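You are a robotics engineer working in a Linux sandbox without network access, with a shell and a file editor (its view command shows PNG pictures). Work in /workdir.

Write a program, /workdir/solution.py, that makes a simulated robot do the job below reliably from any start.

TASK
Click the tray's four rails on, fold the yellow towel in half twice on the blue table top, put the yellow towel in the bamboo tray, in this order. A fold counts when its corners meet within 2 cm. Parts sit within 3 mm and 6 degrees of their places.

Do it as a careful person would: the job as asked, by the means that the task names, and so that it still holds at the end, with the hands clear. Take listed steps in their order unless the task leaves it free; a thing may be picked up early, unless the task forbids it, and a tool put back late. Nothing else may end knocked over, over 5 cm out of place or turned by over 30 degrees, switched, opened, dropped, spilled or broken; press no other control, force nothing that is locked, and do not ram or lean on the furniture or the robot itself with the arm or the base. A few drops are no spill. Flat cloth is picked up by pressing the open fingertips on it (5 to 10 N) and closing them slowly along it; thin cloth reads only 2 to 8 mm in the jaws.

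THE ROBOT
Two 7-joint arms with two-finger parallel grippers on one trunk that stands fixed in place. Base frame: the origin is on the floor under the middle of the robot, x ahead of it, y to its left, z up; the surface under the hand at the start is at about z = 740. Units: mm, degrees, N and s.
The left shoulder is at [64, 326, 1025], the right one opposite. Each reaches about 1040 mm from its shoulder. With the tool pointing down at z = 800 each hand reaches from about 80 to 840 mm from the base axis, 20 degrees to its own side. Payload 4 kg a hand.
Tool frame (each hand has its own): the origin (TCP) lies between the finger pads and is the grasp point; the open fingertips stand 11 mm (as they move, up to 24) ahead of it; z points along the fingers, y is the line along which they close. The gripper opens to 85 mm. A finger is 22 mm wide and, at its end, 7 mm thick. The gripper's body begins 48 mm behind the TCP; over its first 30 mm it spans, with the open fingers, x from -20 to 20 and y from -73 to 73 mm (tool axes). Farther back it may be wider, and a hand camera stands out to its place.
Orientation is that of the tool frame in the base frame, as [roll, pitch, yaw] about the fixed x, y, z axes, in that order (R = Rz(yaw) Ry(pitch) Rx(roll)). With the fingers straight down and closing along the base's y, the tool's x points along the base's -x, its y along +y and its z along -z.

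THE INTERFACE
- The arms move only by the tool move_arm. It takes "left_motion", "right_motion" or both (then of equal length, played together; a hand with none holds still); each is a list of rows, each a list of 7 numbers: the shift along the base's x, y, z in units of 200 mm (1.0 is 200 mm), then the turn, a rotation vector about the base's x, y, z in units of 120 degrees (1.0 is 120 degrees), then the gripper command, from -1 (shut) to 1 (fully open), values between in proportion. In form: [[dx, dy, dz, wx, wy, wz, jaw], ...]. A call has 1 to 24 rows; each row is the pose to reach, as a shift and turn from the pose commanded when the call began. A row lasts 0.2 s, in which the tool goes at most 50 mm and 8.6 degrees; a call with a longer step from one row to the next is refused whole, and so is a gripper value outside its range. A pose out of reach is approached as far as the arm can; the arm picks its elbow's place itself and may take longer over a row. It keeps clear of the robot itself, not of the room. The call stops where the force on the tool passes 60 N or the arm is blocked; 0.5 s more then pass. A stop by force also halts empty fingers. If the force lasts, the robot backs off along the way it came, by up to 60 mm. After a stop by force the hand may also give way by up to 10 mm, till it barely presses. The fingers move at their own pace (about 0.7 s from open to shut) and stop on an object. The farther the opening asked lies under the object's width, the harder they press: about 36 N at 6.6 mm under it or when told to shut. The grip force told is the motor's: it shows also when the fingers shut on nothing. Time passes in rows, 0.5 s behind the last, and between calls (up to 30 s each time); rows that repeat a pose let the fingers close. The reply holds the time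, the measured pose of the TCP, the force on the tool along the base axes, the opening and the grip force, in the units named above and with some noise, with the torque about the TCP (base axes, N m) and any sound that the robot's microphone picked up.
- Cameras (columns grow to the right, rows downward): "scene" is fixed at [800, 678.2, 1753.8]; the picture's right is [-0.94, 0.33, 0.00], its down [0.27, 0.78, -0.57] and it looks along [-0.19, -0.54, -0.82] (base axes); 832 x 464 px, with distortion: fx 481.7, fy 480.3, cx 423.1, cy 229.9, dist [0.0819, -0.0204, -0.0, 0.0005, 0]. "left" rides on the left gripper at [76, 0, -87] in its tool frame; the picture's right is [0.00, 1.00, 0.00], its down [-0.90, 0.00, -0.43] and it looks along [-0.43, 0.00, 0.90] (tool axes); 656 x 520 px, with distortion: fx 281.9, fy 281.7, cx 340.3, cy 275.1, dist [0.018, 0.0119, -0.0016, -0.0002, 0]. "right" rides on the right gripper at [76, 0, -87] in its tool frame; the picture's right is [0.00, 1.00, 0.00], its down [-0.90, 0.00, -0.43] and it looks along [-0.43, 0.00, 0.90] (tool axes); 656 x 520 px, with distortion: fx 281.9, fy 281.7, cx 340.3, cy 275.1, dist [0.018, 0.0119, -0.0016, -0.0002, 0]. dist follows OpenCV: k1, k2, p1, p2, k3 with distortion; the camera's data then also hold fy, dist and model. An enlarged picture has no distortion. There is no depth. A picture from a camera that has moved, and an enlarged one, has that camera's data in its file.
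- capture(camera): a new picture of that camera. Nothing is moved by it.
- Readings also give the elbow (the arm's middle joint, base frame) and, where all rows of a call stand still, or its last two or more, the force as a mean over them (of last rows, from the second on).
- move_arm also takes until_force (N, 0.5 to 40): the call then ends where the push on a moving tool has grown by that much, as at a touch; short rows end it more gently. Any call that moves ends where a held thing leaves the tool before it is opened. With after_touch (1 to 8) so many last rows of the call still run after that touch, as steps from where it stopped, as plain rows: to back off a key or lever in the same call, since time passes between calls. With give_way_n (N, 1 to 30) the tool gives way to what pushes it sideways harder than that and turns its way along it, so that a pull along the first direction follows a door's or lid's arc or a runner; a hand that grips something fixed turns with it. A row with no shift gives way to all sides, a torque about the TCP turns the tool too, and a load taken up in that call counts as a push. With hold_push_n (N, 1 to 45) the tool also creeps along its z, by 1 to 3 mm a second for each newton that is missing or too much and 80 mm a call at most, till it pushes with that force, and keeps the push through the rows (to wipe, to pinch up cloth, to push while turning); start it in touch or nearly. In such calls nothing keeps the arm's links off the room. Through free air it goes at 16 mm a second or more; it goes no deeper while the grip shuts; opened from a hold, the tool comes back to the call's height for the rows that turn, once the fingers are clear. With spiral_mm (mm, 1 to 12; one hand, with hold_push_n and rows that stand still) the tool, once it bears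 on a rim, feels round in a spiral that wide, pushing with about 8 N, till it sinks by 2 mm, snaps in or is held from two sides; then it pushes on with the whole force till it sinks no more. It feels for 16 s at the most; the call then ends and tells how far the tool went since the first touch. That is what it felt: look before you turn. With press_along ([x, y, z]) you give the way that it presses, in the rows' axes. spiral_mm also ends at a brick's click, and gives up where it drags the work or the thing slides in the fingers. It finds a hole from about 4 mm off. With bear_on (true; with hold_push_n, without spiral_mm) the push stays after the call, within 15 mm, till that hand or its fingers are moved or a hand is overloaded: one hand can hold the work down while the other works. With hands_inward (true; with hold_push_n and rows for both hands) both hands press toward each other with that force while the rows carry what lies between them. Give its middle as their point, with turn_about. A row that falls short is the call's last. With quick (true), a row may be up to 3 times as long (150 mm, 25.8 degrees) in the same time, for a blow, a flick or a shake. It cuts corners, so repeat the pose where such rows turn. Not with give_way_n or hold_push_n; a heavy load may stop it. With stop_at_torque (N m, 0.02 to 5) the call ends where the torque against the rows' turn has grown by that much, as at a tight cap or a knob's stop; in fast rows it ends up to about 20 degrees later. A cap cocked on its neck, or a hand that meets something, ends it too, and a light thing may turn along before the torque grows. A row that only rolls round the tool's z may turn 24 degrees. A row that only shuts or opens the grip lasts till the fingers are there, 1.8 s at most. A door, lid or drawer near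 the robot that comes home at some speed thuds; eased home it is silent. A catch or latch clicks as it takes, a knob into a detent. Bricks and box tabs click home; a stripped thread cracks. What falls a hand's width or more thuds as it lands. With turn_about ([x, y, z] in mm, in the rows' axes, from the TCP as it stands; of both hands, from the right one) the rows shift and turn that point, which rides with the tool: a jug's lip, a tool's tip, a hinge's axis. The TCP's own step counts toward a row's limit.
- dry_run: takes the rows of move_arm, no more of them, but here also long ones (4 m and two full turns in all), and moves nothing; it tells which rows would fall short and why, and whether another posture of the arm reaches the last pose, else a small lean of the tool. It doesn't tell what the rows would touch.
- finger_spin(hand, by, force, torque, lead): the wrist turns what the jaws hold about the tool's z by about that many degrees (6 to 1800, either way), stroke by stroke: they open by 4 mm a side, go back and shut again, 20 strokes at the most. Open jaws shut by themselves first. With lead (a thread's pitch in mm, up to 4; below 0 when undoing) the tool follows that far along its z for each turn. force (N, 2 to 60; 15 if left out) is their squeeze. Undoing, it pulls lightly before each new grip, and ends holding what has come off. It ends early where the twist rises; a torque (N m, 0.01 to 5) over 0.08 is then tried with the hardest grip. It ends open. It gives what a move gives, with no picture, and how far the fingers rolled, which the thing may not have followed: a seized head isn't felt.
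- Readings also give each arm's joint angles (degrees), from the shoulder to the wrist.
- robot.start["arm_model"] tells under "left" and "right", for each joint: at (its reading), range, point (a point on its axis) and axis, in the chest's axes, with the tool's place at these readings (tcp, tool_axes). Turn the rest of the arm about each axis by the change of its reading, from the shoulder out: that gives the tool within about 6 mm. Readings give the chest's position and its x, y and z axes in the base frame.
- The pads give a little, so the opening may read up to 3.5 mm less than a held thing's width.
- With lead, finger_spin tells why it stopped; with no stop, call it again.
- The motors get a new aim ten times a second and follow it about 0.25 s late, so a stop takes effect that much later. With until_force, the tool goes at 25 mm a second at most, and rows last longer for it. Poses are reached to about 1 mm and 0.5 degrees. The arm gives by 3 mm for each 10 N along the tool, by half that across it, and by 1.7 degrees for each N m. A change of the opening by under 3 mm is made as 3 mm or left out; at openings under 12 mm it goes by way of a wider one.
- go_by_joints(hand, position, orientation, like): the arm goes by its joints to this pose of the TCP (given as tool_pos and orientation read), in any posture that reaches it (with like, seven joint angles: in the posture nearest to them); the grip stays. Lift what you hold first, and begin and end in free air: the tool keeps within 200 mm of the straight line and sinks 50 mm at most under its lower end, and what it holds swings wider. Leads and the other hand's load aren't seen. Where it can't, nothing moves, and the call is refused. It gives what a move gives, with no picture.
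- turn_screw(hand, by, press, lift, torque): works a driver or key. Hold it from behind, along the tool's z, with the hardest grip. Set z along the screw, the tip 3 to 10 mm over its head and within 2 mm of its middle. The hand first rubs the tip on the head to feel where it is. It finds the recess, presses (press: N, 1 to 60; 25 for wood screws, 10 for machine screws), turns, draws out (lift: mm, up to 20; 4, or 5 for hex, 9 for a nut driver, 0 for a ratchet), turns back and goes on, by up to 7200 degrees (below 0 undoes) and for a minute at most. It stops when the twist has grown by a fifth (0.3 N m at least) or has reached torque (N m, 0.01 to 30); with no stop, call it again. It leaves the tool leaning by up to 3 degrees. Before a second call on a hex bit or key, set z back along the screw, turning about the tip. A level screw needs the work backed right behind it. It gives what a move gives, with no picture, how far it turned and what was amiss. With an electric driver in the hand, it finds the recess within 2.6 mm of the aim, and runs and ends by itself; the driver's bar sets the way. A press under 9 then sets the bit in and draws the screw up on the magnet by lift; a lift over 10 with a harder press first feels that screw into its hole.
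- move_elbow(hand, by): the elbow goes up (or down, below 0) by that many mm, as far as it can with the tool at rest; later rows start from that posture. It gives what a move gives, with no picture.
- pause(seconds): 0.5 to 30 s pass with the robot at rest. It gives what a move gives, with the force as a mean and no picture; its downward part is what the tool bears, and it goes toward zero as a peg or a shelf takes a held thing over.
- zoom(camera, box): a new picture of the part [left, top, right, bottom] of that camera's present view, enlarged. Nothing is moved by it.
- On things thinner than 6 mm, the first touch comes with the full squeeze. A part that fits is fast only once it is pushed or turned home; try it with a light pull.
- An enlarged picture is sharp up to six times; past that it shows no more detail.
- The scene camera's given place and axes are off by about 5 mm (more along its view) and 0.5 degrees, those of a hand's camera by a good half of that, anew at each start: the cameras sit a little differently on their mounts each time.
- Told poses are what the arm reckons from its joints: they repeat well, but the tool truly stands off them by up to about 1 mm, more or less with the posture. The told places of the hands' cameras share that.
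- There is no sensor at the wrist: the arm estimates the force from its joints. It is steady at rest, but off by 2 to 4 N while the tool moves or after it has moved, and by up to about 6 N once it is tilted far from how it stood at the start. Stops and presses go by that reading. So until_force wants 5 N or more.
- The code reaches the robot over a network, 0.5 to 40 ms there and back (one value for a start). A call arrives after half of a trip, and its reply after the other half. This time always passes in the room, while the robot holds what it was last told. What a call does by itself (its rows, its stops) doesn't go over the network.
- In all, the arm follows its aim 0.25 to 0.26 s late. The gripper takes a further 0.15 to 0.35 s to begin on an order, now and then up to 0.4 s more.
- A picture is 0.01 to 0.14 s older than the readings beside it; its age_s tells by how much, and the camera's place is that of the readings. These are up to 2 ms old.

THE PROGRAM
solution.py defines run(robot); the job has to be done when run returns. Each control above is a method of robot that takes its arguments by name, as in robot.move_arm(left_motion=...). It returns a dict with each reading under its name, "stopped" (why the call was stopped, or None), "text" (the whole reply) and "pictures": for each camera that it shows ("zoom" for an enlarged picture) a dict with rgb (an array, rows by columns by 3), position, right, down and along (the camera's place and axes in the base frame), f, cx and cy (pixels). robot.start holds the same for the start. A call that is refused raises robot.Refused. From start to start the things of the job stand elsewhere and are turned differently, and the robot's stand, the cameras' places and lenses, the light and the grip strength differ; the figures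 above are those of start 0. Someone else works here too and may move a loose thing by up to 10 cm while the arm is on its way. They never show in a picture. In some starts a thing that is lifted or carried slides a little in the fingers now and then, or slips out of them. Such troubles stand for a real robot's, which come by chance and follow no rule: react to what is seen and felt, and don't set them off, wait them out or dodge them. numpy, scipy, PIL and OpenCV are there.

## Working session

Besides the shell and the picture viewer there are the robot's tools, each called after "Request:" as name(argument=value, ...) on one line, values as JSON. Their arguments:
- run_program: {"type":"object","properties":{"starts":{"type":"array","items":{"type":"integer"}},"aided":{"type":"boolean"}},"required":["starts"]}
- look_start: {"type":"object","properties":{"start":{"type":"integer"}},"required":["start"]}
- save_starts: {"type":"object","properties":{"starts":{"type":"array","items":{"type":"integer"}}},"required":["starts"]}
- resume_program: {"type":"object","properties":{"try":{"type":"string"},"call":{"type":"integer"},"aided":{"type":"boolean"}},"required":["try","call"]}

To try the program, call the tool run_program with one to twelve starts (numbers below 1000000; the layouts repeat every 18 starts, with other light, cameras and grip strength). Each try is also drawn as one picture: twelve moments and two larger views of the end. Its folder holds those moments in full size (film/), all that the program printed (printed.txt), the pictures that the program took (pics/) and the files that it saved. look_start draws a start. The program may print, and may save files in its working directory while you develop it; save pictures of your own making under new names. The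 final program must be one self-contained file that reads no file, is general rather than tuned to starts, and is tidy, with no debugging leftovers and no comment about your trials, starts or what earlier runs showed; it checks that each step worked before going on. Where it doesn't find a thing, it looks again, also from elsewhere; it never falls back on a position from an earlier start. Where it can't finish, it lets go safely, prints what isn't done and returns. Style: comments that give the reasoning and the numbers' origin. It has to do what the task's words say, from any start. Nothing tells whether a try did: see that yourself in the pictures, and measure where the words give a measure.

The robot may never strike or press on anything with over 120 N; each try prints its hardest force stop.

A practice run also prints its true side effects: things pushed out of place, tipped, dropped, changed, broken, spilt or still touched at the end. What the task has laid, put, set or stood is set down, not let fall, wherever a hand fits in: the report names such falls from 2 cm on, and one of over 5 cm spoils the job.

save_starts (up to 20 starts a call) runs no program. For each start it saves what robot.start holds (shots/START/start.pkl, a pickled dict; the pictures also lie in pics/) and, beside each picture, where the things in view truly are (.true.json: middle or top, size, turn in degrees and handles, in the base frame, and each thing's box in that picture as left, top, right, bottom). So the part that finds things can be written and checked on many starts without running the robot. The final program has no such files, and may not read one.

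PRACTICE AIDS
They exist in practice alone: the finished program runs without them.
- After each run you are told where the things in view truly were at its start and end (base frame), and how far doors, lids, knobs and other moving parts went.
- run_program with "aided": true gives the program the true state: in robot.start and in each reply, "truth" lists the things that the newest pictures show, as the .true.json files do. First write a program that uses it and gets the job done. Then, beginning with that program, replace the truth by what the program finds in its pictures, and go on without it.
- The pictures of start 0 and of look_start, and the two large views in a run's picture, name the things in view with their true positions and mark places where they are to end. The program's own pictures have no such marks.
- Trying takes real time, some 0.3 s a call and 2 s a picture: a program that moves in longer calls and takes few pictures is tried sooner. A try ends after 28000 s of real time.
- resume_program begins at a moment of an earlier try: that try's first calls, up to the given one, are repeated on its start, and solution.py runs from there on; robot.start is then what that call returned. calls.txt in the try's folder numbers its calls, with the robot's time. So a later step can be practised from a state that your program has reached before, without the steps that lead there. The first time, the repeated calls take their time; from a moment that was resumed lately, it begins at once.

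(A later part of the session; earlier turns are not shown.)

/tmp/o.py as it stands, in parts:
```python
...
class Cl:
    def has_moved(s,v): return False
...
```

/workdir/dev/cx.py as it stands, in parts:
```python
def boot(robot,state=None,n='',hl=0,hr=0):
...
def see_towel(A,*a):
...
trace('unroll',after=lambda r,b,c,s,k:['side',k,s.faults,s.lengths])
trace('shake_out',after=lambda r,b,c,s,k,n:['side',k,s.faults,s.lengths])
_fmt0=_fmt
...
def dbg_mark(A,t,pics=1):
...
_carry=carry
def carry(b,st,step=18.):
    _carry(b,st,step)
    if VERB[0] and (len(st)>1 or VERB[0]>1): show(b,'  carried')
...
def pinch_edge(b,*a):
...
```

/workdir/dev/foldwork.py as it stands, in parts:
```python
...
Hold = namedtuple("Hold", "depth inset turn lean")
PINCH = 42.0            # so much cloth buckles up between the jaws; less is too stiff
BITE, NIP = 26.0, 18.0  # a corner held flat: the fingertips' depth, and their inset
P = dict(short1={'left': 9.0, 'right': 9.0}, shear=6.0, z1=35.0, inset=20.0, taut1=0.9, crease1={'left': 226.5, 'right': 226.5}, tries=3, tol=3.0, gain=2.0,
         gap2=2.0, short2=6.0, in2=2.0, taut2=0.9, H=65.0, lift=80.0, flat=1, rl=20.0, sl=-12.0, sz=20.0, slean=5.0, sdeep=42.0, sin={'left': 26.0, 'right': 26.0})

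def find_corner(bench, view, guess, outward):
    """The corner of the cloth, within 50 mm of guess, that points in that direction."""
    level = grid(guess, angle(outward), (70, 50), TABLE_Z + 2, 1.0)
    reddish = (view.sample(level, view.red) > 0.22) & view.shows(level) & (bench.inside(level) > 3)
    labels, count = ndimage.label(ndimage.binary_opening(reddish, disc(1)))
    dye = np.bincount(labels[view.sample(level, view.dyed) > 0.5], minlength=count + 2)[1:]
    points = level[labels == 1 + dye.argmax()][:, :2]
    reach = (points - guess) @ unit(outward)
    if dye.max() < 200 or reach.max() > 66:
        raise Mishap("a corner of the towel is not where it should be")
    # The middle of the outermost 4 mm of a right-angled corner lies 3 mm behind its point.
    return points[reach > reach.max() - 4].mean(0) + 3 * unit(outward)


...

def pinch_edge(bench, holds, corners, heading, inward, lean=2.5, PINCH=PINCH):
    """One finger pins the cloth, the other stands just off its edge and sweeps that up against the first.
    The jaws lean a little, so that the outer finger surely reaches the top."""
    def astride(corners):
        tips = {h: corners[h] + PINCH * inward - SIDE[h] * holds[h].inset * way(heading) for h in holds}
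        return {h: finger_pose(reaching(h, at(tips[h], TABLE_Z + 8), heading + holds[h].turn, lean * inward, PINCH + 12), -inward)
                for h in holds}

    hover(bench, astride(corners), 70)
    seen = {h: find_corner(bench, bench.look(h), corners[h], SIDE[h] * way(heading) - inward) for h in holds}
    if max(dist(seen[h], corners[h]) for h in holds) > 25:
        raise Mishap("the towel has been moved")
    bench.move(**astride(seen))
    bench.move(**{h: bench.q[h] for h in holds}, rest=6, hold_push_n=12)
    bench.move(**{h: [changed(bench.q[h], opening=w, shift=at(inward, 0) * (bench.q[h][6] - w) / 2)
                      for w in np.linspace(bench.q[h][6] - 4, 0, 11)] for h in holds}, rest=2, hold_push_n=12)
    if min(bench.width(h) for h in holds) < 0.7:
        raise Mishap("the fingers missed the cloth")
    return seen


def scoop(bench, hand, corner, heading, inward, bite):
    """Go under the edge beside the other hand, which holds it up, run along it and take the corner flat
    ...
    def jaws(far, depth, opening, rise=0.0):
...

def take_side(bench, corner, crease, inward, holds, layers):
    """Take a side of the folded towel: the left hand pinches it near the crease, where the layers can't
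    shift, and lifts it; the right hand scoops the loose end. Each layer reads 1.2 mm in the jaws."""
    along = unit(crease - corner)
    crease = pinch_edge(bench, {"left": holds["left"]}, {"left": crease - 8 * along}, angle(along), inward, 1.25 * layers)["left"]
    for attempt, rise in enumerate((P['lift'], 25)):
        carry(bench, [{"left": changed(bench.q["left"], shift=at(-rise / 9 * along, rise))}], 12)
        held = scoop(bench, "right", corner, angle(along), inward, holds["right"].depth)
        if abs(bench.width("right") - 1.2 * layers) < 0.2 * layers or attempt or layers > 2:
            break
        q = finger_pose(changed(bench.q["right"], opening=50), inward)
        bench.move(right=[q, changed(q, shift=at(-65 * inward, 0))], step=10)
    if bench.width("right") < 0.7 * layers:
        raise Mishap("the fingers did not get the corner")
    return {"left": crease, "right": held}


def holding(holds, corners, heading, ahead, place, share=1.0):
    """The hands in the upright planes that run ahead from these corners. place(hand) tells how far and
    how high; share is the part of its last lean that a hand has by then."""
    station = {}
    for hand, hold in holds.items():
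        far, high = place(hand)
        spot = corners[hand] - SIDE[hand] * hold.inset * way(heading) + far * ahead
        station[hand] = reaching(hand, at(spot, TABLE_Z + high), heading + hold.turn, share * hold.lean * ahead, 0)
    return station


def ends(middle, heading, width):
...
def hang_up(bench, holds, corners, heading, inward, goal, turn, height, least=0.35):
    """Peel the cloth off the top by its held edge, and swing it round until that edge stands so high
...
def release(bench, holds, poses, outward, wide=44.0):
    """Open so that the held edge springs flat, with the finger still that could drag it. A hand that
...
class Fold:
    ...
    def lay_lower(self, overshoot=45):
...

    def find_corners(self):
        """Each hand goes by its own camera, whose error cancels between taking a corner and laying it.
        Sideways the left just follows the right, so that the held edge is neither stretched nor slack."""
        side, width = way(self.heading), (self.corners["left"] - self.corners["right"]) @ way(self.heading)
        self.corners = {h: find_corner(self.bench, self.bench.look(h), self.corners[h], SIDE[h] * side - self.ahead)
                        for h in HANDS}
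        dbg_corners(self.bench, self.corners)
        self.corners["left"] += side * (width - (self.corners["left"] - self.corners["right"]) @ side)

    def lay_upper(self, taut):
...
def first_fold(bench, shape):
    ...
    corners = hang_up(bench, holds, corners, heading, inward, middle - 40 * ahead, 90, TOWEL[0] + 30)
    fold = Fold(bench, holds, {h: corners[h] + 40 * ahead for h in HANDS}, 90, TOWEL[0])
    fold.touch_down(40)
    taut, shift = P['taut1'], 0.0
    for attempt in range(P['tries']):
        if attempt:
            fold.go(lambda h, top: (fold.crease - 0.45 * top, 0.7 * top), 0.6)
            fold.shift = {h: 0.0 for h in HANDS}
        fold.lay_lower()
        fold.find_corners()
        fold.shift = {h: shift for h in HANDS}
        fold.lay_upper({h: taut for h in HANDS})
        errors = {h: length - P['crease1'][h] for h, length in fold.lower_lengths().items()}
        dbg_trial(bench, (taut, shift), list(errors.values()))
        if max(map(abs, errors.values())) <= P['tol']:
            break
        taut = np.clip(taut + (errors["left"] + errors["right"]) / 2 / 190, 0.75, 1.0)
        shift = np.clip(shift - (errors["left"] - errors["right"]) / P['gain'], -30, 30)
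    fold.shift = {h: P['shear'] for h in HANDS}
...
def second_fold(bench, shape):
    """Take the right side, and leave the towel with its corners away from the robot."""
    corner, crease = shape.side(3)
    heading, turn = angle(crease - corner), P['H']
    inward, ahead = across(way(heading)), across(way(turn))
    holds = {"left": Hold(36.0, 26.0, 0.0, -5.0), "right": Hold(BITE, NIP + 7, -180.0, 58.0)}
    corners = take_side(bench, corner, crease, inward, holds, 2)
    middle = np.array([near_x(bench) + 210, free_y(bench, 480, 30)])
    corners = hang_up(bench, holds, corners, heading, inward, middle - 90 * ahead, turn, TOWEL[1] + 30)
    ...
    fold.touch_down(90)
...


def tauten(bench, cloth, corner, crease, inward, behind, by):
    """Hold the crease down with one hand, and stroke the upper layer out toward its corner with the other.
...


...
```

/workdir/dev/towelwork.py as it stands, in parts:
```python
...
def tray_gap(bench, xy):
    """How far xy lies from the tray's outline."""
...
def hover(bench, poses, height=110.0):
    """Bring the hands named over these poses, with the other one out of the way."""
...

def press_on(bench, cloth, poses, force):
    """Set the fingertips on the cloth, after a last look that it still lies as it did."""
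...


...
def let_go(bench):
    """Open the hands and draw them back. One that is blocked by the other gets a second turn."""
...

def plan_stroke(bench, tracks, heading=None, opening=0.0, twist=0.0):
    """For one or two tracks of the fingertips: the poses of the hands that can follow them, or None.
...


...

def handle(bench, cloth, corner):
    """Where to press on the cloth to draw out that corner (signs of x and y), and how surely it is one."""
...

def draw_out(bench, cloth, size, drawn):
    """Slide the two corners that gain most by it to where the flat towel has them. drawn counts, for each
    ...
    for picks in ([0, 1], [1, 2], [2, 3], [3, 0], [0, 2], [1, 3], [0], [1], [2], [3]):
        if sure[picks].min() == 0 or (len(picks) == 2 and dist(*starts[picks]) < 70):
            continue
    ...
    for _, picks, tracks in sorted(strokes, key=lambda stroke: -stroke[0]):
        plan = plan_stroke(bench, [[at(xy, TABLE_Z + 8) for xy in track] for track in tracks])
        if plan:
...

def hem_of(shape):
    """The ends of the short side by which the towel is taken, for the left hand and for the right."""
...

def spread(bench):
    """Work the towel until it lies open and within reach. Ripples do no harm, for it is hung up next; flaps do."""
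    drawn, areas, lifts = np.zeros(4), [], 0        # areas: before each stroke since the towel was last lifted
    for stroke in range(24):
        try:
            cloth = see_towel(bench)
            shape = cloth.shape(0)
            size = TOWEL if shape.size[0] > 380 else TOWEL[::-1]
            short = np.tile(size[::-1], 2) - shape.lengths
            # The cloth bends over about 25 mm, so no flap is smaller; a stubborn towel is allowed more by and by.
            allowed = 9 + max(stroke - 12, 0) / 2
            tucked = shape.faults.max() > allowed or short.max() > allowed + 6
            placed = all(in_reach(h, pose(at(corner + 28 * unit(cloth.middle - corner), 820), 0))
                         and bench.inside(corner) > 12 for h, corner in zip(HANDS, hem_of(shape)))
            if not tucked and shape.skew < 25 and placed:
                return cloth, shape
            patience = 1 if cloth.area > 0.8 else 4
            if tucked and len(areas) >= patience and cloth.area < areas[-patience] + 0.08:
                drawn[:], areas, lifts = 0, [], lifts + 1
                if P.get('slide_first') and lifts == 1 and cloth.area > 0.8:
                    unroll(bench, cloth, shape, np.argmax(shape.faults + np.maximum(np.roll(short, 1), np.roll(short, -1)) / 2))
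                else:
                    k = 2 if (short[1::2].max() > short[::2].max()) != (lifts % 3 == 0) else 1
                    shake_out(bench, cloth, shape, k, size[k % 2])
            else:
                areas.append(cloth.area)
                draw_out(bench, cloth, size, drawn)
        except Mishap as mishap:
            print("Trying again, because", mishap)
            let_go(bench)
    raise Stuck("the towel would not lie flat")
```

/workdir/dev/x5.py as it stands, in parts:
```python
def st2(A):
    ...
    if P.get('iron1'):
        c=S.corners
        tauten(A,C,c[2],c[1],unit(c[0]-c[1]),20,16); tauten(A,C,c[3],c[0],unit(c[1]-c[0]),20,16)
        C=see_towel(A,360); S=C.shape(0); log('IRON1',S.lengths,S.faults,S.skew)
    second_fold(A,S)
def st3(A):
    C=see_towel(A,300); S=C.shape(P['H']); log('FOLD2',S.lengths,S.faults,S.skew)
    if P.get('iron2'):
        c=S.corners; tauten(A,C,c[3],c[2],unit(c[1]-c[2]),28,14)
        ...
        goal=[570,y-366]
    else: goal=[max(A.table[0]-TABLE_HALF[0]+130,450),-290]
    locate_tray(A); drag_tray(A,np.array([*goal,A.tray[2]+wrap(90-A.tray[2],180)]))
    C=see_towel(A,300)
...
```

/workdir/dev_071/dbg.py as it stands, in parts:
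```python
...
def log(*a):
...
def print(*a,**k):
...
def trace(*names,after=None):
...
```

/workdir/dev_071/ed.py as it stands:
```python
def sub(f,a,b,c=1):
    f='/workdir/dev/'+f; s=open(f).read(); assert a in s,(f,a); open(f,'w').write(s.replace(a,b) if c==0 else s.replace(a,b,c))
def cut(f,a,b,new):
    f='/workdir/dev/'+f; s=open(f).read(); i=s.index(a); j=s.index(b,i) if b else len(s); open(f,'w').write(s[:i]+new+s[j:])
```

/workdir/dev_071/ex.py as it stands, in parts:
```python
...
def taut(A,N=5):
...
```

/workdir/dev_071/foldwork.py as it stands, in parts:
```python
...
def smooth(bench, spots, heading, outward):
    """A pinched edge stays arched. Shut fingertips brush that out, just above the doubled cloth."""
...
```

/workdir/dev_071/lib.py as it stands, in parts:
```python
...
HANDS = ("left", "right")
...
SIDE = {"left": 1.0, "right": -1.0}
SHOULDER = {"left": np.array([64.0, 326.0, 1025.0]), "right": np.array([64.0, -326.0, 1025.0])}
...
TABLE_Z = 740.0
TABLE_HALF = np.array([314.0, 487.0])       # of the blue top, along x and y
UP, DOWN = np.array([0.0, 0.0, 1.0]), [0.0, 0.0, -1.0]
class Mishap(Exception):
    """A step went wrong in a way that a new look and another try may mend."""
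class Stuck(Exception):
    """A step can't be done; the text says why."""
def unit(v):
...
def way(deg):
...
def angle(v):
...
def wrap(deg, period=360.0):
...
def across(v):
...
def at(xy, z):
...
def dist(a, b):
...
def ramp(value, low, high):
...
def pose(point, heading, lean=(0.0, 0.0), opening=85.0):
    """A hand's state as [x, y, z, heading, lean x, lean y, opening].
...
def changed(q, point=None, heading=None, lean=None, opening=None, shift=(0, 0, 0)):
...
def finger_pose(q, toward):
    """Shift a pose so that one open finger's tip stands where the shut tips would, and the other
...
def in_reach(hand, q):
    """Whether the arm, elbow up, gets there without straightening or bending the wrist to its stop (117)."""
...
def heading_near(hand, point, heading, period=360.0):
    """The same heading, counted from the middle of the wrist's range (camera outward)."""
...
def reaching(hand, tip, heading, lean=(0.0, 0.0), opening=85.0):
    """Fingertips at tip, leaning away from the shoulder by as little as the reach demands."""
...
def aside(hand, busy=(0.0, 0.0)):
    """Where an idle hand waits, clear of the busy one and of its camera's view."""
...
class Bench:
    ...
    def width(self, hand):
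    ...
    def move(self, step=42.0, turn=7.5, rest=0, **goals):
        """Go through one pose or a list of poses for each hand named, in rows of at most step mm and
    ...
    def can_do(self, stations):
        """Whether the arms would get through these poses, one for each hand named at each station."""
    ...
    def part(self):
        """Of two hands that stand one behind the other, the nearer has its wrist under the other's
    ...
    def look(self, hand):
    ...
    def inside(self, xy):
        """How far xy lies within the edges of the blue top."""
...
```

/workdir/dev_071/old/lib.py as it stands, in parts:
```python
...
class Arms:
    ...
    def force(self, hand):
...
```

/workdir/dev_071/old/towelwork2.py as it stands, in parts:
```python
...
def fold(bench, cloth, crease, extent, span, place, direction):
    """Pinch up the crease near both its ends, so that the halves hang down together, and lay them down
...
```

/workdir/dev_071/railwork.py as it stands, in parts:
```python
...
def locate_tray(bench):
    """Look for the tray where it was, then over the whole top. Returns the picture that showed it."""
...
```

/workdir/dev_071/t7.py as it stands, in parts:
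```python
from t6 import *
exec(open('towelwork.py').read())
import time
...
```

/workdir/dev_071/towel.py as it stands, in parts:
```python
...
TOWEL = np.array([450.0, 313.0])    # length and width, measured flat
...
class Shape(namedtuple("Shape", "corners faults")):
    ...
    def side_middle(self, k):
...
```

```bash
cd /workdir; cat > dev/an6.py <<'E'
# fold 2 in detail
import re,sys,glob,json,numpy as np
C=lambda l:np.array(json.loads(re.search(r'\[\[.*?\]\]',l).group(0)),float)
fr=lambda a:np.array([[np.cos(np.radians(a)),np.sin(np.radians(a)),0],[-np.sin(np.radians(a)),np.cos(np.radians(a)),0],[0,0,1]])
S=lambda v:'('+' '.join('%3d'%x for x in np.round(v))+')'
for run in sys.argv[1:]:
  for d in sorted(glob.glob(f'/workdir/runs/{run}_*')):
    L=open(d+'/log.txt').read().split('\n'); order=None; on=False; out=d[-12:].replace('_start','.')
    for i,l in enumerate(L):
        if 'TRIAL (' in l: held=C(L[i+1])[:,2]
        if 'FOLD1' in l:
            c=C(L[i-1]); o=np.argsort(c[:,1]); order=[*sorted(o[:2],key=lambda k:held[k]),*sorted(o[2:],key=lambda k:held[k])]; on=True
        if 'FOLD2' in l:
            on=False; c=C(L[i-1])[order]; r=(c-c[2])@fr(65).T
            print(out,'\n      END P2t',S(r[3]),'P1t',S(r[1]),'P1b',S(r[0]))
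        if not on: continue
        if 'corners (' in l and 'pinched' not in L[i-1]: seen=np.array([float(x) for x in re.findall(r'-?\d+\.?\d*',l.split('corners')[1])])[2:]
        if 'TRIAL' in l: out+=' len'+l.split('crease')[1]
        if 'tips' in l:
            c=C(l)[order]; t=C(l.split('tips')[1]); tag=l.split(']')[1].split('[')[0].strip()
            if tag=='scooped': out+=' scoop t'+S((c[1]-t[1])[:2])+' b'+S((c[0]-t[1])[:2])
            if tag=='at C': out+=' seen-P2b'+S(((np.append(seen,0)-c[2])@fr(65).T)[:2])+' P2t'+S(((c[3]-c[2])@fr(65).T)[:2])+'\n      held t'+S((c[1]-t[1])@fr(65).T)+' b'+S((c[0]-t[1])@fr(65).T); p=c[2]
            if tag=='open': out+=' open t'+S((c[1]-t[1])@fr(65).T)+' b'+S((c[0]-t[1])@fr(65).T)+' tip-P2b'+S(((t[1]-c[2])@fr(65).T)[:2]); q=c
            if tag=='off': out+=' off dt'+S(((c[1]-q[1])@fr(65).T)[:2])+' db'+S(((c[0]-q[0])@fr(65).T)[:2])+' dP2b'+S(((c[2]-p)@fr(65).T)[:2])
E
python3 dev/an6.py 071 072 073
```

```text
071.100 scoop t(-27 -21) b(-16 -31) len (165.5 173.5) seen-P2b(  2  -1) P2t(  8  11)
      held t(-29 -17  16) b(-13 -28  21) open t(-28 -26   0) b(-14 -34  12) tip-P2b( 30  43) off dt( -4  -1) db( -8  -8) dP2b(  0   1) 
      END P2t (  8  11  -2) P1t ( -2  16   0) P1b (  8   0   4)
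071.101 scoop t(-36 -23) b(-30 -29) len (158.5 97.5) seen-P2b(  1   2) P2t( -2   4)
      held t(-35 -21  21) b(-25 -27  21) open t(-37 -25   7) b(-26 -35   6) tip-P2b( 27  46) off dt( -3  -7) db( -5  -7) dP2b(  0   0) 
      END P2t ( -1   3  -2) P1t (-13  13   8) P1b ( -3   3   3)
071.104 scoop t(-22 -22) b(-25 -26) len (170.5 213.5) seen-P2b(  1   1) P2t(  9  21)
      held t(-23 -21  17) b(-25 -25  18) open t(-22 -26   7) b(-23 -33   6) tip-P2b( 27  48) off dt( -5  -4) db( -8  -5) dP2b(  0  -3) 
      END P2t (  8  20   0) P1t (  0  18   5) P1b ( -4  10   3)
071.106 scoop t(-29 -25) b(-26 -29) len (170.5 103.5) seen-P2b( 11  -2) P2t(  6   5)
      held t(-29 -23  20) b(-26 -25  20) open t(-26 -32   8) b(-27 -32   6) tip-P2b( 37  41) off dt(-11  -2) db(-10  -7) dP2b(  0   1) 
      END P2t (  6   5  -2) P1t (  0   7   3) P1b (  0   1   2)
071.107 scoop t(-35 -17) b(-27 -26) len (167.5 112.5) seen-P2b( -1  -2) P2t(  7   4)
      held t(-35 -14  21) b(-24 -24  17) open t(-36 -24   6) b(-25 -32   4) tip-P2b( 27  44) off dt( -4  -4) db( -4  -6) dP2b(  0  -2) 
      END P2t (  7   3  -2) P1t (-13  17   7) P1b ( -2   6   2)
071.108 scoop t(-29 -27) b(-26 -29) len (172.5 107.5) seen-P2b(  0   0) P2t( 13   5)
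      held t(-32 -21  17) b(-24 -26  20) open t(-33 -26   6) b(-26 -33   7) tip-P2b( 29  44) off dt( -3  -3) db( -4  -7) dP2b( -3  -1) 
      END P2t ( 13   5   1) P1t ( -7  15   8) P1b ( -1   4   4)
071.110 scoop t(-32 -26) b(-25 -27) len (163.5 165.5) seen-P2b(  1   1) P2t(  1  12)
      held t(-35 -23  15) b(-26 -24  16) open t(-31 -33  -1) b(-26 -35   4) tip-P2b( 28  46) off dt( -5  -1) db( -5  -6) dP2b(  0  -1) 
      END P2t (  0  11  -1) P1t ( -8  12   1) P1b ( -3   5   4)
/071.96 scoop t(-31 -17) b(-21 -26) len (166.5 100.5) seen-P2b( -1   0) P2t(  9  13)
      held t(-33 -13  15) b(-18 -25  19) open t(-31 -22  -5) b(-18 -32  10) tip-P2b( 27  44) off dt( -3   0) db( -6  -8) dP2b( -1   0) 
      END P2t (  9  13   0) P1t ( -7  21   0) P1b (  3   4   7)
/071.97 scoop t( -2 -24) b(-33 -25) len (160.5 213.5) seen-P2b(  1   0) P2t( -3  18)
      held t(  0 -21  15) b(-30 -26  17) open t(  1 -27   9) b(-30 -35   4) tip-P2b( 27  46) off dt(-10  -5) db( -6  -3) dP2b(  1  -3) 
      END P2t ( -4  17   0) P1t ( 18  14   5) P1b ( -9   8   3)
/071.98 scoop t(-31 -20) b(-27 -27) len (167.5 106.5) seen-P2b(  2   1) P2t(  5  11)
      held t(-33 -13  17) b(-25 -23  19) open t(-33 -17  12) b(-26 -32   8) tip-P2b( 31  45) off dt( -3  -8) db( -5  -8) dP2b( -2  -1) 
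      END P2t (  5  11  -1) P1t ( -5  21  16) P1b (  0   5   6)
/071.99 scoop t(-27 -23) b(-26 -27) len (158.5 115.5) seen-P2b(  1   1) P2t(  3  12)
      held t(-30 -21  14) b(-26 -25  17) open t(-28 -27   7) b(-27 -32   8) tip-P2b( 28  45) off dt( -5  -3) db( -6  -7) dP2b( -1   0) 
      END P2t (  3  12   0) P1t ( -5  14   7) P1b ( -3   5   6)
072.112 scoop t(  5 -33) b(-18   3) len (160.5 179.5) seen-P2b( -1   1) P2t( -2  32)
      held t(  4 -30  23) b(-16   0 -10) open t(  0 -38  14) b(-14  -5 -18) tip-P2b( 26  41) off dt( -1  -4) db( -3 -11) dP2b(  0  -1) 
      END P2t ( -3  33  -1) P1t ( 24   0   9) P1b (  9  26   2)
072.116 scoop t(-29 -24) b(-17 -27) len (160.5 101.5) seen-P2b(  1  -1) P2t(  2  10)
      held t(-30 -19  20) b(-16 -25  18) open t(-26 -27   0) b(-16 -30   9) tip-P2b( 25  37) off dt( -4  -2) db( -4  -7) dP2b(  1   2) 
      END P2t (  3   9  -1) P1t ( -4   8   1) P1b (  6  -1   5)
072.120 scoop t(-14 -24) b(-25 -25) len (171.5 106.5) seen-P2b(  2  -2) P2t(  4  18)
      held t(-14 -20  17) b(-23 -21  16) open t(-10 -28  10) b(-22 -27   7) tip-P2b( 31  39) off dt( -5  -6) db( -6  -7) dP2b( -2  -3) 
      END P2t (  4  18   0) P1t ( 16   6   5) P1b (  4   6   5)
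072.124 scoop t(-29 -30) b(-26 -30) len (167.5 157.5) seen-P2b(  1   6) P2t(  4  18)
      held t(-33 -21  17) b(-27 -24  18) open t(-29 -31   4) b(-26 -34   8) tip-P2b( 26  48) off dt( -5  -1) db( -6  -7) dP2b(  0  -1) 
      END P2t (  4  18   0) P1t ( -7  15   4) P1b ( -5   6   4)
073.131 scoop t(-27 -29) b(  0 -33) len (127.5 176.5) seen-P2b(  0  -1) P2t( -1   0)
      held t(-24 -30   6) b(  2 -31  22) open t(-28 -31  -2) b(  1 -35  16) tip-P2b( 27  38) off dt( -5   1) db( -9 -12) dP2b( -3   1) 
      END P2t (  0   1  -2) P1t ( -4   9  -1) P1b ( 20  -8   6)
073.136 scoop t(-26 -21) b(-20 -31) len (162.5 103.5) seen-P2b(  0   0) P2t(  3   7)
      held t(-29 -18  26) b(-18 -29  22) open t(-31 -28  10) b(-19 -34  12) tip-P2b( 24  45) off dt( -3  -6) db( -5  -9) dP2b(  3  -5) 
      END P2t (  3   8  -2) P1t (-10  11   8) P1b (  0   1   4)
073.137 scoop t(-31 -20) b(-29 -31) len (154.5 103.5) seen-P2b(  2  -1) P2t(  8  -2)
      held t(-30 -16  22) b(-26 -29  21) open t(-33 -23   9) b(-29 -35   8) tip-P2b( 28  41) off dt( -6  -4) db( -8  -5) dP2b(  1  -2) 
      END P2t (  8  -2  -2) P1t (-11  14  10) P1b ( -8   1   3)
073.138 scoop t(-15 -34) b(-27 -30) len (155.5 171.5) seen-P2b(  1  -1) P2t(  2  11)
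      held t(-18 -29  24) b(-28 -25  19) open t(-16 -33  21) b(-28 -33   7) tip-P2b( 36  40) off dt( -9 -11) db( -6  -8) dP2b( -9  -1) 
      END P2t (  3  11  -3) P1t ( 12  -3   5) P1b (  3  -1   4)
```

```bash
cd /workdir; for r in 071 072; do python3 dev/an4.py $r | grep -E "^start|FOLD2|STOWED" | cut -c1-150 | sed -E 's/\[[^]]*\]//g' | tr -d '\n' | sed 's/start/\nstart/g' | grep FOLD2; done; echo; for d in runs/071_* runs/072_* runs/073_*; do sed -n '/FOLD2/,$p' $d/log.txt | grep -E "pinched|down|carried" | sed -E 's/.* w ([0-9.]+ [0-9.]+) .*/\1/' | tr '\n' '|' | sed "s/^/${d#runs\/} /;s/$/\n/"; done
```

```text
start100  10 {'z1': 48.0, 'short1': 15.0, 'zl1': -15.0}  FOLD2  MAX 19  P2t (  8  11) P1t ( -2  16) P1b (  8   0)    3.26  w3.90 11.7  STOWED MAX 23  P2t (  9  -1) P1t ( -6  16) P1b (  5   1)    [ 443.9
start101  11 {'z1': 12.0, 'short1': 2.0, 'zl1': -45.0}  FOLD2  MAX 20  P2t ( -1   3) P1t (-13  13) P1b ( -3   3)    9.07  w6.80 12.1  STOWED MAX 23  P2t (  1   0) P1t (-12  17) P1b (  2   1)    [ 438.2 -28
start104  14 {'z1': 48.0, 'short1': 15.0, 'zl1': -15.0}  FOLD2  MAX 22  P2t (  8  20) P1t (  0  18) P1b ( -4  10)    8.34  w6.70 8.30  STOWED MAX 20  P2t ( 19   2) P1t ( 11  16) P1b ( 17   4)    [ 474.5
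start106  16 {'z1': 35.0, 'short1': 9.0}  FOLD2  MAX  8  P2t (  6   5) P1t (  0   7) P1b (  0   1)    2.59  w6.80 11.6  STOWED MAX 19  P2t (  6  -1) P1t ( -7  12) P1b (  0   0)    [ 519.9 -27
start107  17 {'z1': 28.0, 'short1': 6.0, 'zl1': -30.0}  FOLD2  MAX 26  P2t (  7   3) P1t (-13  17) P1b ( -2   6)    12.1  w8.00 4.40  STOWED MAX 66  P2t ( 10  -3) P1t (-35  45) P1b (-15  15)    [ 453.8
start108  0 {'z1': 35.0, 'short1': 9.0}  FOLD2  MAX 24  P2t ( 13   5) P1t ( -7  15) P1b ( -1   4)    11.3  w8.00 11.6  STOWED MAX 26  P2t ( 11   0) P1t ( -4  20) P1b (  5   2)    [ 474.5 -28
start110  2 {'z1': 48.0, 'short1': 15.0, 'zl1': -15.0}  FOLD2  MAX 14  P2t (  0  11) P1t ( -8  12) P1b ( -3   5)    6.31  w3.70 3.90  STOWED MAX 22  P2t ( -4   7) P1t ( -6  21) P1b (  0   2)    [ 486.5 -28
start96  6 {'z1': 48.0, 'short1': 15.0, 'zl1': -15.0}  FOLD2  MAX 22  P2t (  9  13) P1t ( -7  21) P1b (  3   4)    1.27  w8.00 12.8  STOWED MAX 32  P2t ( 12   2) P1t (-12  23) P1b (  1   4)    [ 447.6
start97  7 {'z1': 12.0, 'short1': 2.0, 'zl1': -45.0}  FOLD2  MAX 28  P2t ( -4  17) P1t ( 18  14) P1b ( -9   8)    7.46  w7.60 11.2  STOWED MAX 22  P2t ( -5   8) P1t ( -3  10) P1b (-18  12)    [ 490.6
start98  8 {'z1': 35.0, 'short1': 9.0}  FOLD2  MAX 27  P2t (  5  11) P1t ( -5  21) P1b (  0   5)    10.2  w6.40 5.20  STOWED MAX 54  P2t ( -1   9) P1t (-24  46) P1b (-11  15)    [ 450.6
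start99  9 {'z1': 28.0, 'short1': 6.0, 'zl1': -30.0}  FOLD2  MAX 17  P2t (  3  12) P1t ( -5  14) P1b ( -3   5)    6.58  w4.00 12.5  STOWED MAX 19  P2t (  7   0) P1t ( -4  14) P1b ( -1   1)    [ 440.4 -27
start112  4 {'slean': 9.0, 'sin': {'left': 26.0, 'right': 38.0}, 'iro  FOLD2  MAX 44  P2t ( -3  33) P1t ( 24   0) P1b (  9  26)    1.48  w7.30 7.30  STOWED MAX 35  P2t ( -5  23) P1t ( 24   3) P1b (  7  15)    [ 442.3
start116  8 {'sdeep': 50.0, 'slean': 7.0, 'sin': {'left': 22.0, 'righ  FOLD2  MAX 14  P2t (  3   9) P1t ( -4   8) P1b (  6  -1)    9.56  w10.4 6.50  STOWED MAX 19  P2t (  7   0) P1t ( -4  15) P1b (  4  -2)    [ 465.4 -29
start120  12 {'sdeep': 54.0, 'slean': 7.0, 'iron1': 0}  FOLD2  MAX 19  P2t (  4  18) P1t ( 16   6) P1b (  4   6)    4.47  w8.00 10.4  STOWED MAX 21  P2t (  4  18) P1t ( 17  11) P1b (  7  12)    [ 447.3
start124  16 {'slean': 9.0, 'sin': {'left': 26.0, 'right': 38.0}, 'ir  FOLD2  MAX 19  P2t (  4  18) P1t ( -7  15) P1b ( -5   6)    0.07  w10.8 10.3  STOWED MAX 365  P2t (-340 -18) P1t (-350   0) P1b ( 12 -46)    [ 5

071_start100 3.90 11.7|3.90 11.2|3.90 11.2|3.90 11.2|3.90 11.2|3.90 11.2|3.60 11.2|3.60 11.2|3.60 11.2|3.60 11.2|
071_start101 6.80 12.1|3.30 11.7|3.30 11.7|3.30 11.7|3.30 11.7|3.30 11.7|3.30 11.7|3.30 11.7|3.30 11.7|3.30 11.7|
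071_start104 6.70 8.30|4.50 4.80|4.50 4.80|4.50 4.80|4.50 4.80|4.50 4.80|4.50 4.80|4.50 4.80|4.50 4.80|4.50 4.80|
071_start106 6.80 11.6|3.70 10.5|3.70 10.5|3.70 10.5|3.70 10.5|3.70 10.5|3.70 10.5|3.70 6.10|3.70 6.10|3.70 6.10|
071_start107 8.00 4.40|7.60 4.00|7.20 4.00|7.20 4.00|7.20 4.00|7.20 4.00|7.20 4.00|7.20 4.00|7.20 4.00|7.20 4.00|
071_start108 8.00 11.6|6.00 11.2|6.00 11.2|6.00 11.2|6.00 11.2|6.00 11.2|6.00 11.2|6.00 11.2|6.00 11.2|6.00 11.2|
071_start110 3.70 3.90|3.70 3.70|3.70 3.70|3.70 3.70|3.70 3.70|3.70 3.70|3.70 3.70|3.70 3.70|3.20 3.70|3.20 3.70|
071_start96 8.00 12.8|7.50 6.80|7.50 6.80|7.50 6.80|7.50 6.80|7.50 6.80|7.50 6.80|7.50 6.80|7.50 6.80|7.50 6.80|
071_start97 7.60 11.2|7.20 4.70|6.80 4.70|6.80 4.70|6.80 4.70|6.80 4.70|6.80 4.70|6.80 4.70|6.80 5.00|6.80 5.00|
071_start98 6.40 5.20|3.20 4.40|3.20 4.40|3.20 4.40|3.20 4.40|3.20 4.40|3.20 4.40|3.20 4.40|3.20 4.40|3.20 4.40|
071_start99 4.00 12.5|3.50 11.5|3.50 11.5|3.50 11.5|3.50 11.5|3.50 11.5|3.50 11.5|3.50 11.5|3.50 11.5|3.50 11.5|
072_start112 7.30 7.30|3.60 3.60|
072_start116 10.4 6.50|3.60 3.20|
072_start120 8.00 10.4|3.60 7.70|
072_start124 10.8 10.3|9.90 8.70|
073_start136 8.10 85.3|3.50 4.10|3.20 4.30|
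073_start137 10.1 10.5|5.90 8.60|5.10 8.60|
073_start138 7.90 84.8|3.30 4.00|3.30 4.00|
```

```bash
cd /workdir/dev; cp -r /workdir/dev /workdir/dev_073; cat > /tmp/e.py <<'E'
exec(open('/workdir/dev/ed.py').read())
cut('towelwork.py','def plan_stroke(','def handle(','''def plan_stroke(bench, tracks):
    """For one or two tracks on the top: the poses of the shut hands that can follow them, or None."""
    if len(tracks) == 2:        # the left hand rather takes what lies left, or farther out
        tracks = sorted(tracks, key=lambda t: -np.mean(t, axis=0) @ way(55))
        choices = [dict(zip(HANDS, order)) for order in (tracks, tracks[::-1])]
    else:
        choices = [{h: tracks[0]} for h in sorted(HANDS, key=lambda h: dist(SHOULDER[h][:2], np.mean(tracks[0], axis=0)))]
    for choice in choices:
        line = choice["left"][0] - choice["right"][0] if len(choice) == 2 else np.array([0.0, 200.0])
        plan = {}
        for h, track in choice.items():
            # Side by side the hands need 150 mm; for less they lean apart. A hand on the other's side
            # of the table leans so that its wrist stays out from under the other arm.
            lean = max(0.0, 165 - np.linalg.norm(line)) / 3 * unit(line) + [0, 16 * ramp(-SIDE[h] * track[0][1], 0, 200)]
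            heading = heading_near(h, track[0], angle(line) - 90, 180)
            plan[h] = [reaching(h, at(xy, TABLE_Z + 10), heading, -SIDE[h] * lean, 0) for xy in track]
        over = {h: changed(plan[h][0], shift=(0, 0, 110)) if h in plan else aside(h) for h in HANDS}
        if bench.can_do([over] + [{**over, **{h: plan[h][i] for h in plan}} for i in range(len(tracks[0]))]):
            return plan
    return None


def slide(bench, cloth, tracks, force=7):
    """Press shut fingertips on the cloth and slide them along these tracks, if they can be reached. A pinch
    near a corner would curl it for good; a fingertip just slips once the cloth is taut. A hand whose
    track stays in one place holds the cloth down there, with three times the force."""
    plan = plan_stroke(bench, tracks)
    if not plan:
        return False
    hover(bench, {h: plan[h][0] for h in plan})
    if cloth.has_moved(bench.look(max(plan))):
        raise Mishap("the towel has been moved")
    bench.move(**{h: plan[h][0] for h in plan})
    bench.move(**{h: bench.q[h] for h in plan}, rest=6, hold_push_n=force, press_along=DOWN)
    moving = [h for h in plan if dist(plan[h][0], plan[h][-1]) > 1]
    for hand in plan.keys() - moving:
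        bench.move(**{hand: bench.q[hand]}, rest=3, hold_push_n=3 * force, press_along=DOWN, bear_on=True)
    bench.move(**{h: [changed(q, shift=(bench.q[h][2] - plan[h][0][2]) * UP) for q in plan[h][1:]] for h in moving},
               step=min(12, max(dist(plan[h][0], plan[h][-1]) for h in moving) / 5), hold_push_n=force, press_along=DOWN)
    dbg_mark(bench, "slid", 0)
    bench.move(**{h: changed(plan[h][-1], shift=80 * UP) for h in plan})
    bench.part()
    bench.move(**{h: changed(bench.q[h], opening=85) for h in plan})
    return True


''')
cut('towelwork.py','def press_on(','def carry(','')
sub('towelwork.py','dist(*starts[picks]) < 70','dist(*starts[picks]) < 125')
cut('towelwork.py','        plan = plan_stroke(bench, [[at(xy, TABLE_Z + 8) for xy in track] for track in tracks])','def hem_of(','''        before = drawn.copy()
        drawn /= 2
        drawn[picks] += 3       # a stroke that ends in a mishap stays counted so, and is not the next one again
        if slide(bench, cloth, tracks):
            drawn[picks] -= 2
            bench.towel = (centre + cloth.middle) / 2
            return
        drawn[:] = before
    raise Mishap("no corner of the towel can be reached")


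def free_corner(bench, cloth, shape):
    """A corner that pokes out from under a flap locks it. Hold that corner down and draw the rest of
    the cloth off it. Tells whether there was one."""
    for k in np.argsort(-shape.faults):
        a, b = shape.side(k)
        inward = across(unit(b - a))
        out = (a - cloth.outline) @ inward
        tip = cloth.outline[out > out.max() - 3].mean(0) + 5 * inward
        away = unit(unit(b - a) * np.sign(((a + b) / 2 - tip) @ (b - a)) + P['tugin'] * inward)
        if out.max() > 12 and tray_gap(bench, tip) > 15 and bench.inside(tip) > 10:
            return slide(bench, cloth, [[tip, tip], [tip + 200 * away, tip + (200 + P['tug']) * away]])
    return False


def unroll(bench, cloth, shape, k):
    """Slide that side of the cloth inward: a flap folded under it clings to the table and rolls out."""
    a, b = shape.side(k)
    inward, along = unit(shape.side_middle(k + 2) - shape.side_middle(k)), unit(b - a)
    # The flaps that are left at this stage are up to 50 mm deep, and take twice that to roll out.
    for spots in ((-110, 110), (0,)):
        if slide(bench, cloth, [[(a + b) / 2 + s * along + depth * inward for depth in (70, 190)] for s in spots]):
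            return


''')
cut('towelwork.py','def spread(',None,'''def spread(bench):
    """Work the towel until it lies open and within reach. Ripples do no harm, for it is hung up next; flaps do."""
    drawn, unrolled, before, freed = np.zeros(4), np.zeros(4), 0.0, False
    for stroke in range(P['strokes']):
        try:
            cloth = see_towel(bench)
            shape = cloth.shape(0)
            size = TOWEL if shape.size[0] > 380 else TOWEL[::-1]
            short = np.tile(size[::-1], 2) - shape.lengths
            # The cloth bends over about 25 mm, so no flap is smaller; a stubborn towel is allowed more by and by.
            allowed = 9 + max(stroke - 12, 0) / 2
            tucked = shape.faults.max() > allowed or short.max() > allowed + 6
            placed = all(in_reach(h, pose(at(corner + 28 * unit(cloth.middle - corner), 820), 0))
                         and bench.inside(corner) > 12 for h, corner in zip(HANDS, hem_of(shape)))
            if not tucked and shape.skew < 25 and placed:
                return cloth, shape
            if tucked and 0.8 < cloth.area < before + 0.08:       # drawing the corners out gains no more
                freed = not freed and free_corner(bench, cloth, shape)
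                if not freed:
                    k = np.argmax(shape.faults + np.maximum(np.roll(short, 1), np.roll(short, -1)) / 2 - 15 * unrolled)
                    unrolled[k] += 1
                    drawn[:], before = 0, 0.0
                    unroll(bench, cloth, shape, k)
            else:
                before = cloth.area
                draw_out(bench, cloth, size, drawn)
        except Mishap as mishap:
            print("Trying again, because", mishap)
            let_go(bench)
    raise Stuck("the towel would not lie flat")
''')
sub('cx.py',"trace('shake_out',after=lambda r,b,c,s,k,n:['side',k,s.faults,s.lengths])","trace('free_corner',after=lambda r,b,c,s:[s.faults,s.lengths])")
# folds
cut('foldwork.py','P = dict(','def find_corner(','''P = dict(short1={'left': 16.0, 'right': 21.0}, shear=1.0, z1=35.0, inset=20.0, taut1=0.88, crease1={'left': 224.5, 'right': 225.5}, tries=3, tol=3.0, gain=2.0,
         gap2=2.0, short2=8.0, in2=3.0, taut2=0.9, H=65.0, lift=80.0, sl=-12.0, sz=20.0, slean=4.0, sdeep=54.0, sspan=66.0,
         strokes=16, tug=60.0, tugin=0.58, ironf=6, hem=8.0)


''')
sub('foldwork.py','lean=2.5, PINCH=PINCH):','lean=2.5, depth=PINCH, span=PINCH + 12):')
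sub('foldwork.py','corners[h] + PINCH * inward - SIDE','corners[h] + depth * inward - SIDE')
sub('foldwork.py','lean * inward, PINCH + 12), -inward)','lean * inward, span), -inward)')
cut('foldwork.py','def take_side(','def holding(','''def take_side(bench, corner, crease, inward, holds):
    """Take a side of the folded towel: the left hand pinches it near the crease, where the layers can't
    shift, and lifts it; the right hand scoops the loose end. Two layers laid flat read 2.3 mm in the jaws."""
    along = unit(crease - corner)
    crease = pinch_edge(bench, {"left": holds["left"]}, {"left": crease - 8 * along}, angle(along), inward)["left"]
    for attempt, rise in enumerate((P['lift'], 25)):
        carry(bench, [{"left": changed(bench.q["left"], shift=at(-rise / 9 * along, rise))}], 12)
        held = scoop(bench, "right", corner, angle(along), inward, holds["right"].depth)
        if abs(bench.width("right") - 2.3) < 0.45 or attempt:
            break
        q = finger_pose(changed(bench.q["right"], opening=50), inward)
        bench.move(right=[q, changed(q, shift=at(-65 * inward, 0))], step=10)
    if bench.width("right") < 1.4:
        raise Mishap("the fingers did not get the corner")
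    return {"left": crease, "right": held}


''')
sub('foldwork.py','take_side(bench, corner, crease, inward, holds, 2)','take_side(bench, corner, crease, inward, holds)')
sub('foldwork.py','''    def find_corners(self):
        """Each hand goes by its own camera, whose error cancels between taking a corner and laying it.
        Sideways the left just follows the right, so that the held edge is neither stretched nor slack."""''','''    def find_corners(self, share):
        """Each hand goes by its own camera, whose error cancels between taking a corner and laying it.
        The hands keep their distance, though; the right takes that share of what the two then differ by."""''')
sub('foldwork.py','''        self.corners["left"] += side * (width - (self.corners["left"] - self.corners["right"]) @ side)
''','''        excess = side * (width - (self.corners["left"] - self.corners["right"]) @ side)
        self.corners = {"left": self.corners["left"] + (1 - share) * excess, "right": self.corners["right"] - share * excess}
''')
sub('foldwork.py','''        fold.lay_lower()
        fold.find_corners()
        fold.shift = {h: shift''','''        fold.lay_lower()
        fold.find_corners(0.5)
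        fold.shift = {h: shift''')
sub('foldwork.py',"    fold.find_corners()\n    fold.shift = {'right'","    fold.find_corners(0.0)\n    fold.shift = {'right'")
cut('foldwork.py','def tauten(',None,'''def smooth(bench, cloth, shape):
    """The upper layer was laid slack. Stroke it out along both sides while the crease is held down, and
    then along its hem. The lower layer lies taut already, and stays."""
    far_right, far_left, near_left, near_right = shape.corners
    hem = unit(near_left - near_right)
    for crease, corner, inward in ((far_left, near_left, -22 * hem), (far_right, near_right, 22 * hem)):
        out = unit(corner - crease)
        slide(bench, cloth, [[crease + inward + 26 * out] * 2, [corner + inward - back * out for back in (40, 10)]], P['ironf'])
    if P['hem']:
        slide(bench, cloth, [[corner - 20 * out - side * inset * hem for inset in (26, 26 - P['hem'])]
                             for corner, side in ((near_left, 1), (near_right, -1))], P['ironf'])


def stow(bench, shape):
    """Carry the twice folded towel by its crease, where the layers can't shift, and draw it in over the
    tray's far rail. Let down on its end it would buckle; this way it trails and comes to lie flat."""
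    left, right = shape.side(1)
    heading, turn = angle(left - right), 90 + wrap(bench.tray[2] - 90, 180)
    inward, ahead = -across(way(heading)), -across(way(turn))
    holds = {h: Hold(P['sdeep'] - 4, 26.0, 0.0, P['sl']) for h in HANDS}
    corners = pinch_edge(bench, holds, {"left": left, "right": right}, heading, inward, P['slean'], P['sdeep'], P['sspan'])
    corners = hang_up(bench, holds, corners, heading, inward, shape.corners.mean(0), turn, 265)
    corners = ends(bench.tray[:2], turn, dist(*corners.values()))
    # 140 mm hang from the fingers, which go round the rail's top (106 ahead, 52 high) at about 85 mm.
    for far, high, share in ((155, 225, 0), (150, 165, 0), (106, 140, 0), (60, 123, 0.2), (30, 92, 0.4), (10, 55, 0.7),
                             (-5, 28, 1), (-40, P['sz'], 1)):
        down = holding(holds, corners, turn, ahead, lambda h: (far + holds[h].depth - 38, high), share)
        carry(bench, [down], 15)
    dbg_mark(bench, "down", 0)
    release(bench, holds, down, -ahead, min(P['sspan'], P['sdeep'] - 8))
    bench.towel = bench.tray[:2]
''')
sub('x5.py','''        c=S.corners
        tauten(A,C,c[2],c[1],unit(c[0]-c[1]),20,16); tauten(A,C,c[3],c[0],unit(c[1]-c[0]),20,16)
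''','''        try: smooth(A,C,S)
        except Mishap as e: print('smooth',e); let_go(A)
''')
cut('x5.py',"    if P.get('iron2'):","    locate_tray(A)","    goal=[max(A.table[0]-TABLE_HALF[0]+130,450),-290]\n")
E
python3 /tmp/e.py; cat > r1.py <<'E'
def run(robot):
    A=boot(robot,'071_start103',251)
    try:
        for i in range(2):
            C=see_towel(A); S=C.shape(0)
            if i==0: free_corner(A,C,S)
        unroll(A,C,S,3); C=see_towel(A); draw_out(A,C,TOWEL[::-1],np.zeros(4)); C=see_towel(A)
    except Exception as e:
        log('FAILED',_tb.format_exc()[-500:])
E
./b.sh cx.py x5.py r1.py; cat b.sh; ls ../runs/071_start103/state251.pkl; grep -n "^25[0-2]" ../runs/071_start103/calls.txt; cat rails.py | head -0; wc -l *.py | tail -1
```

```text
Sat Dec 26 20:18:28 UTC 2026
#!/bin/sh
cd /workdir/dev; F=""; for f in lib tray rails railwork towel towelwork foldwork; do [ -f $f.py ] && F="$F $f.py"; done
cat $F dbg.py "$@" > ../solution.py; python3 -m py_compile ../solution.py && rm -rf ../__pycache__; python3 chk.py; date
../runs/071_start103/state251.pkl
250:250 335.2 s move_arm
251:251 335.2 s capture
252:252 335.5 s dry_run
  2726 total
```

```bash
cd /workdir/dev; cat > var.py <<'E'
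COMMON=dict(until=0,iron1=1,strokes=14)
VARIANTS=[dict(),dict(sdeep=68.,sspan=48.,slean=0.)]
E
./b.sh cx.py x5.py var.py m3.py; python3 -c "
print([144+k for k in (3,6,7,9,13,0,1,2,4,11,15,16)])"
```

```text
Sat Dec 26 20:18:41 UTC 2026
[147, 150, 151, 153, 157, 144, 145, 146, 148, 155, 159, 160]
```

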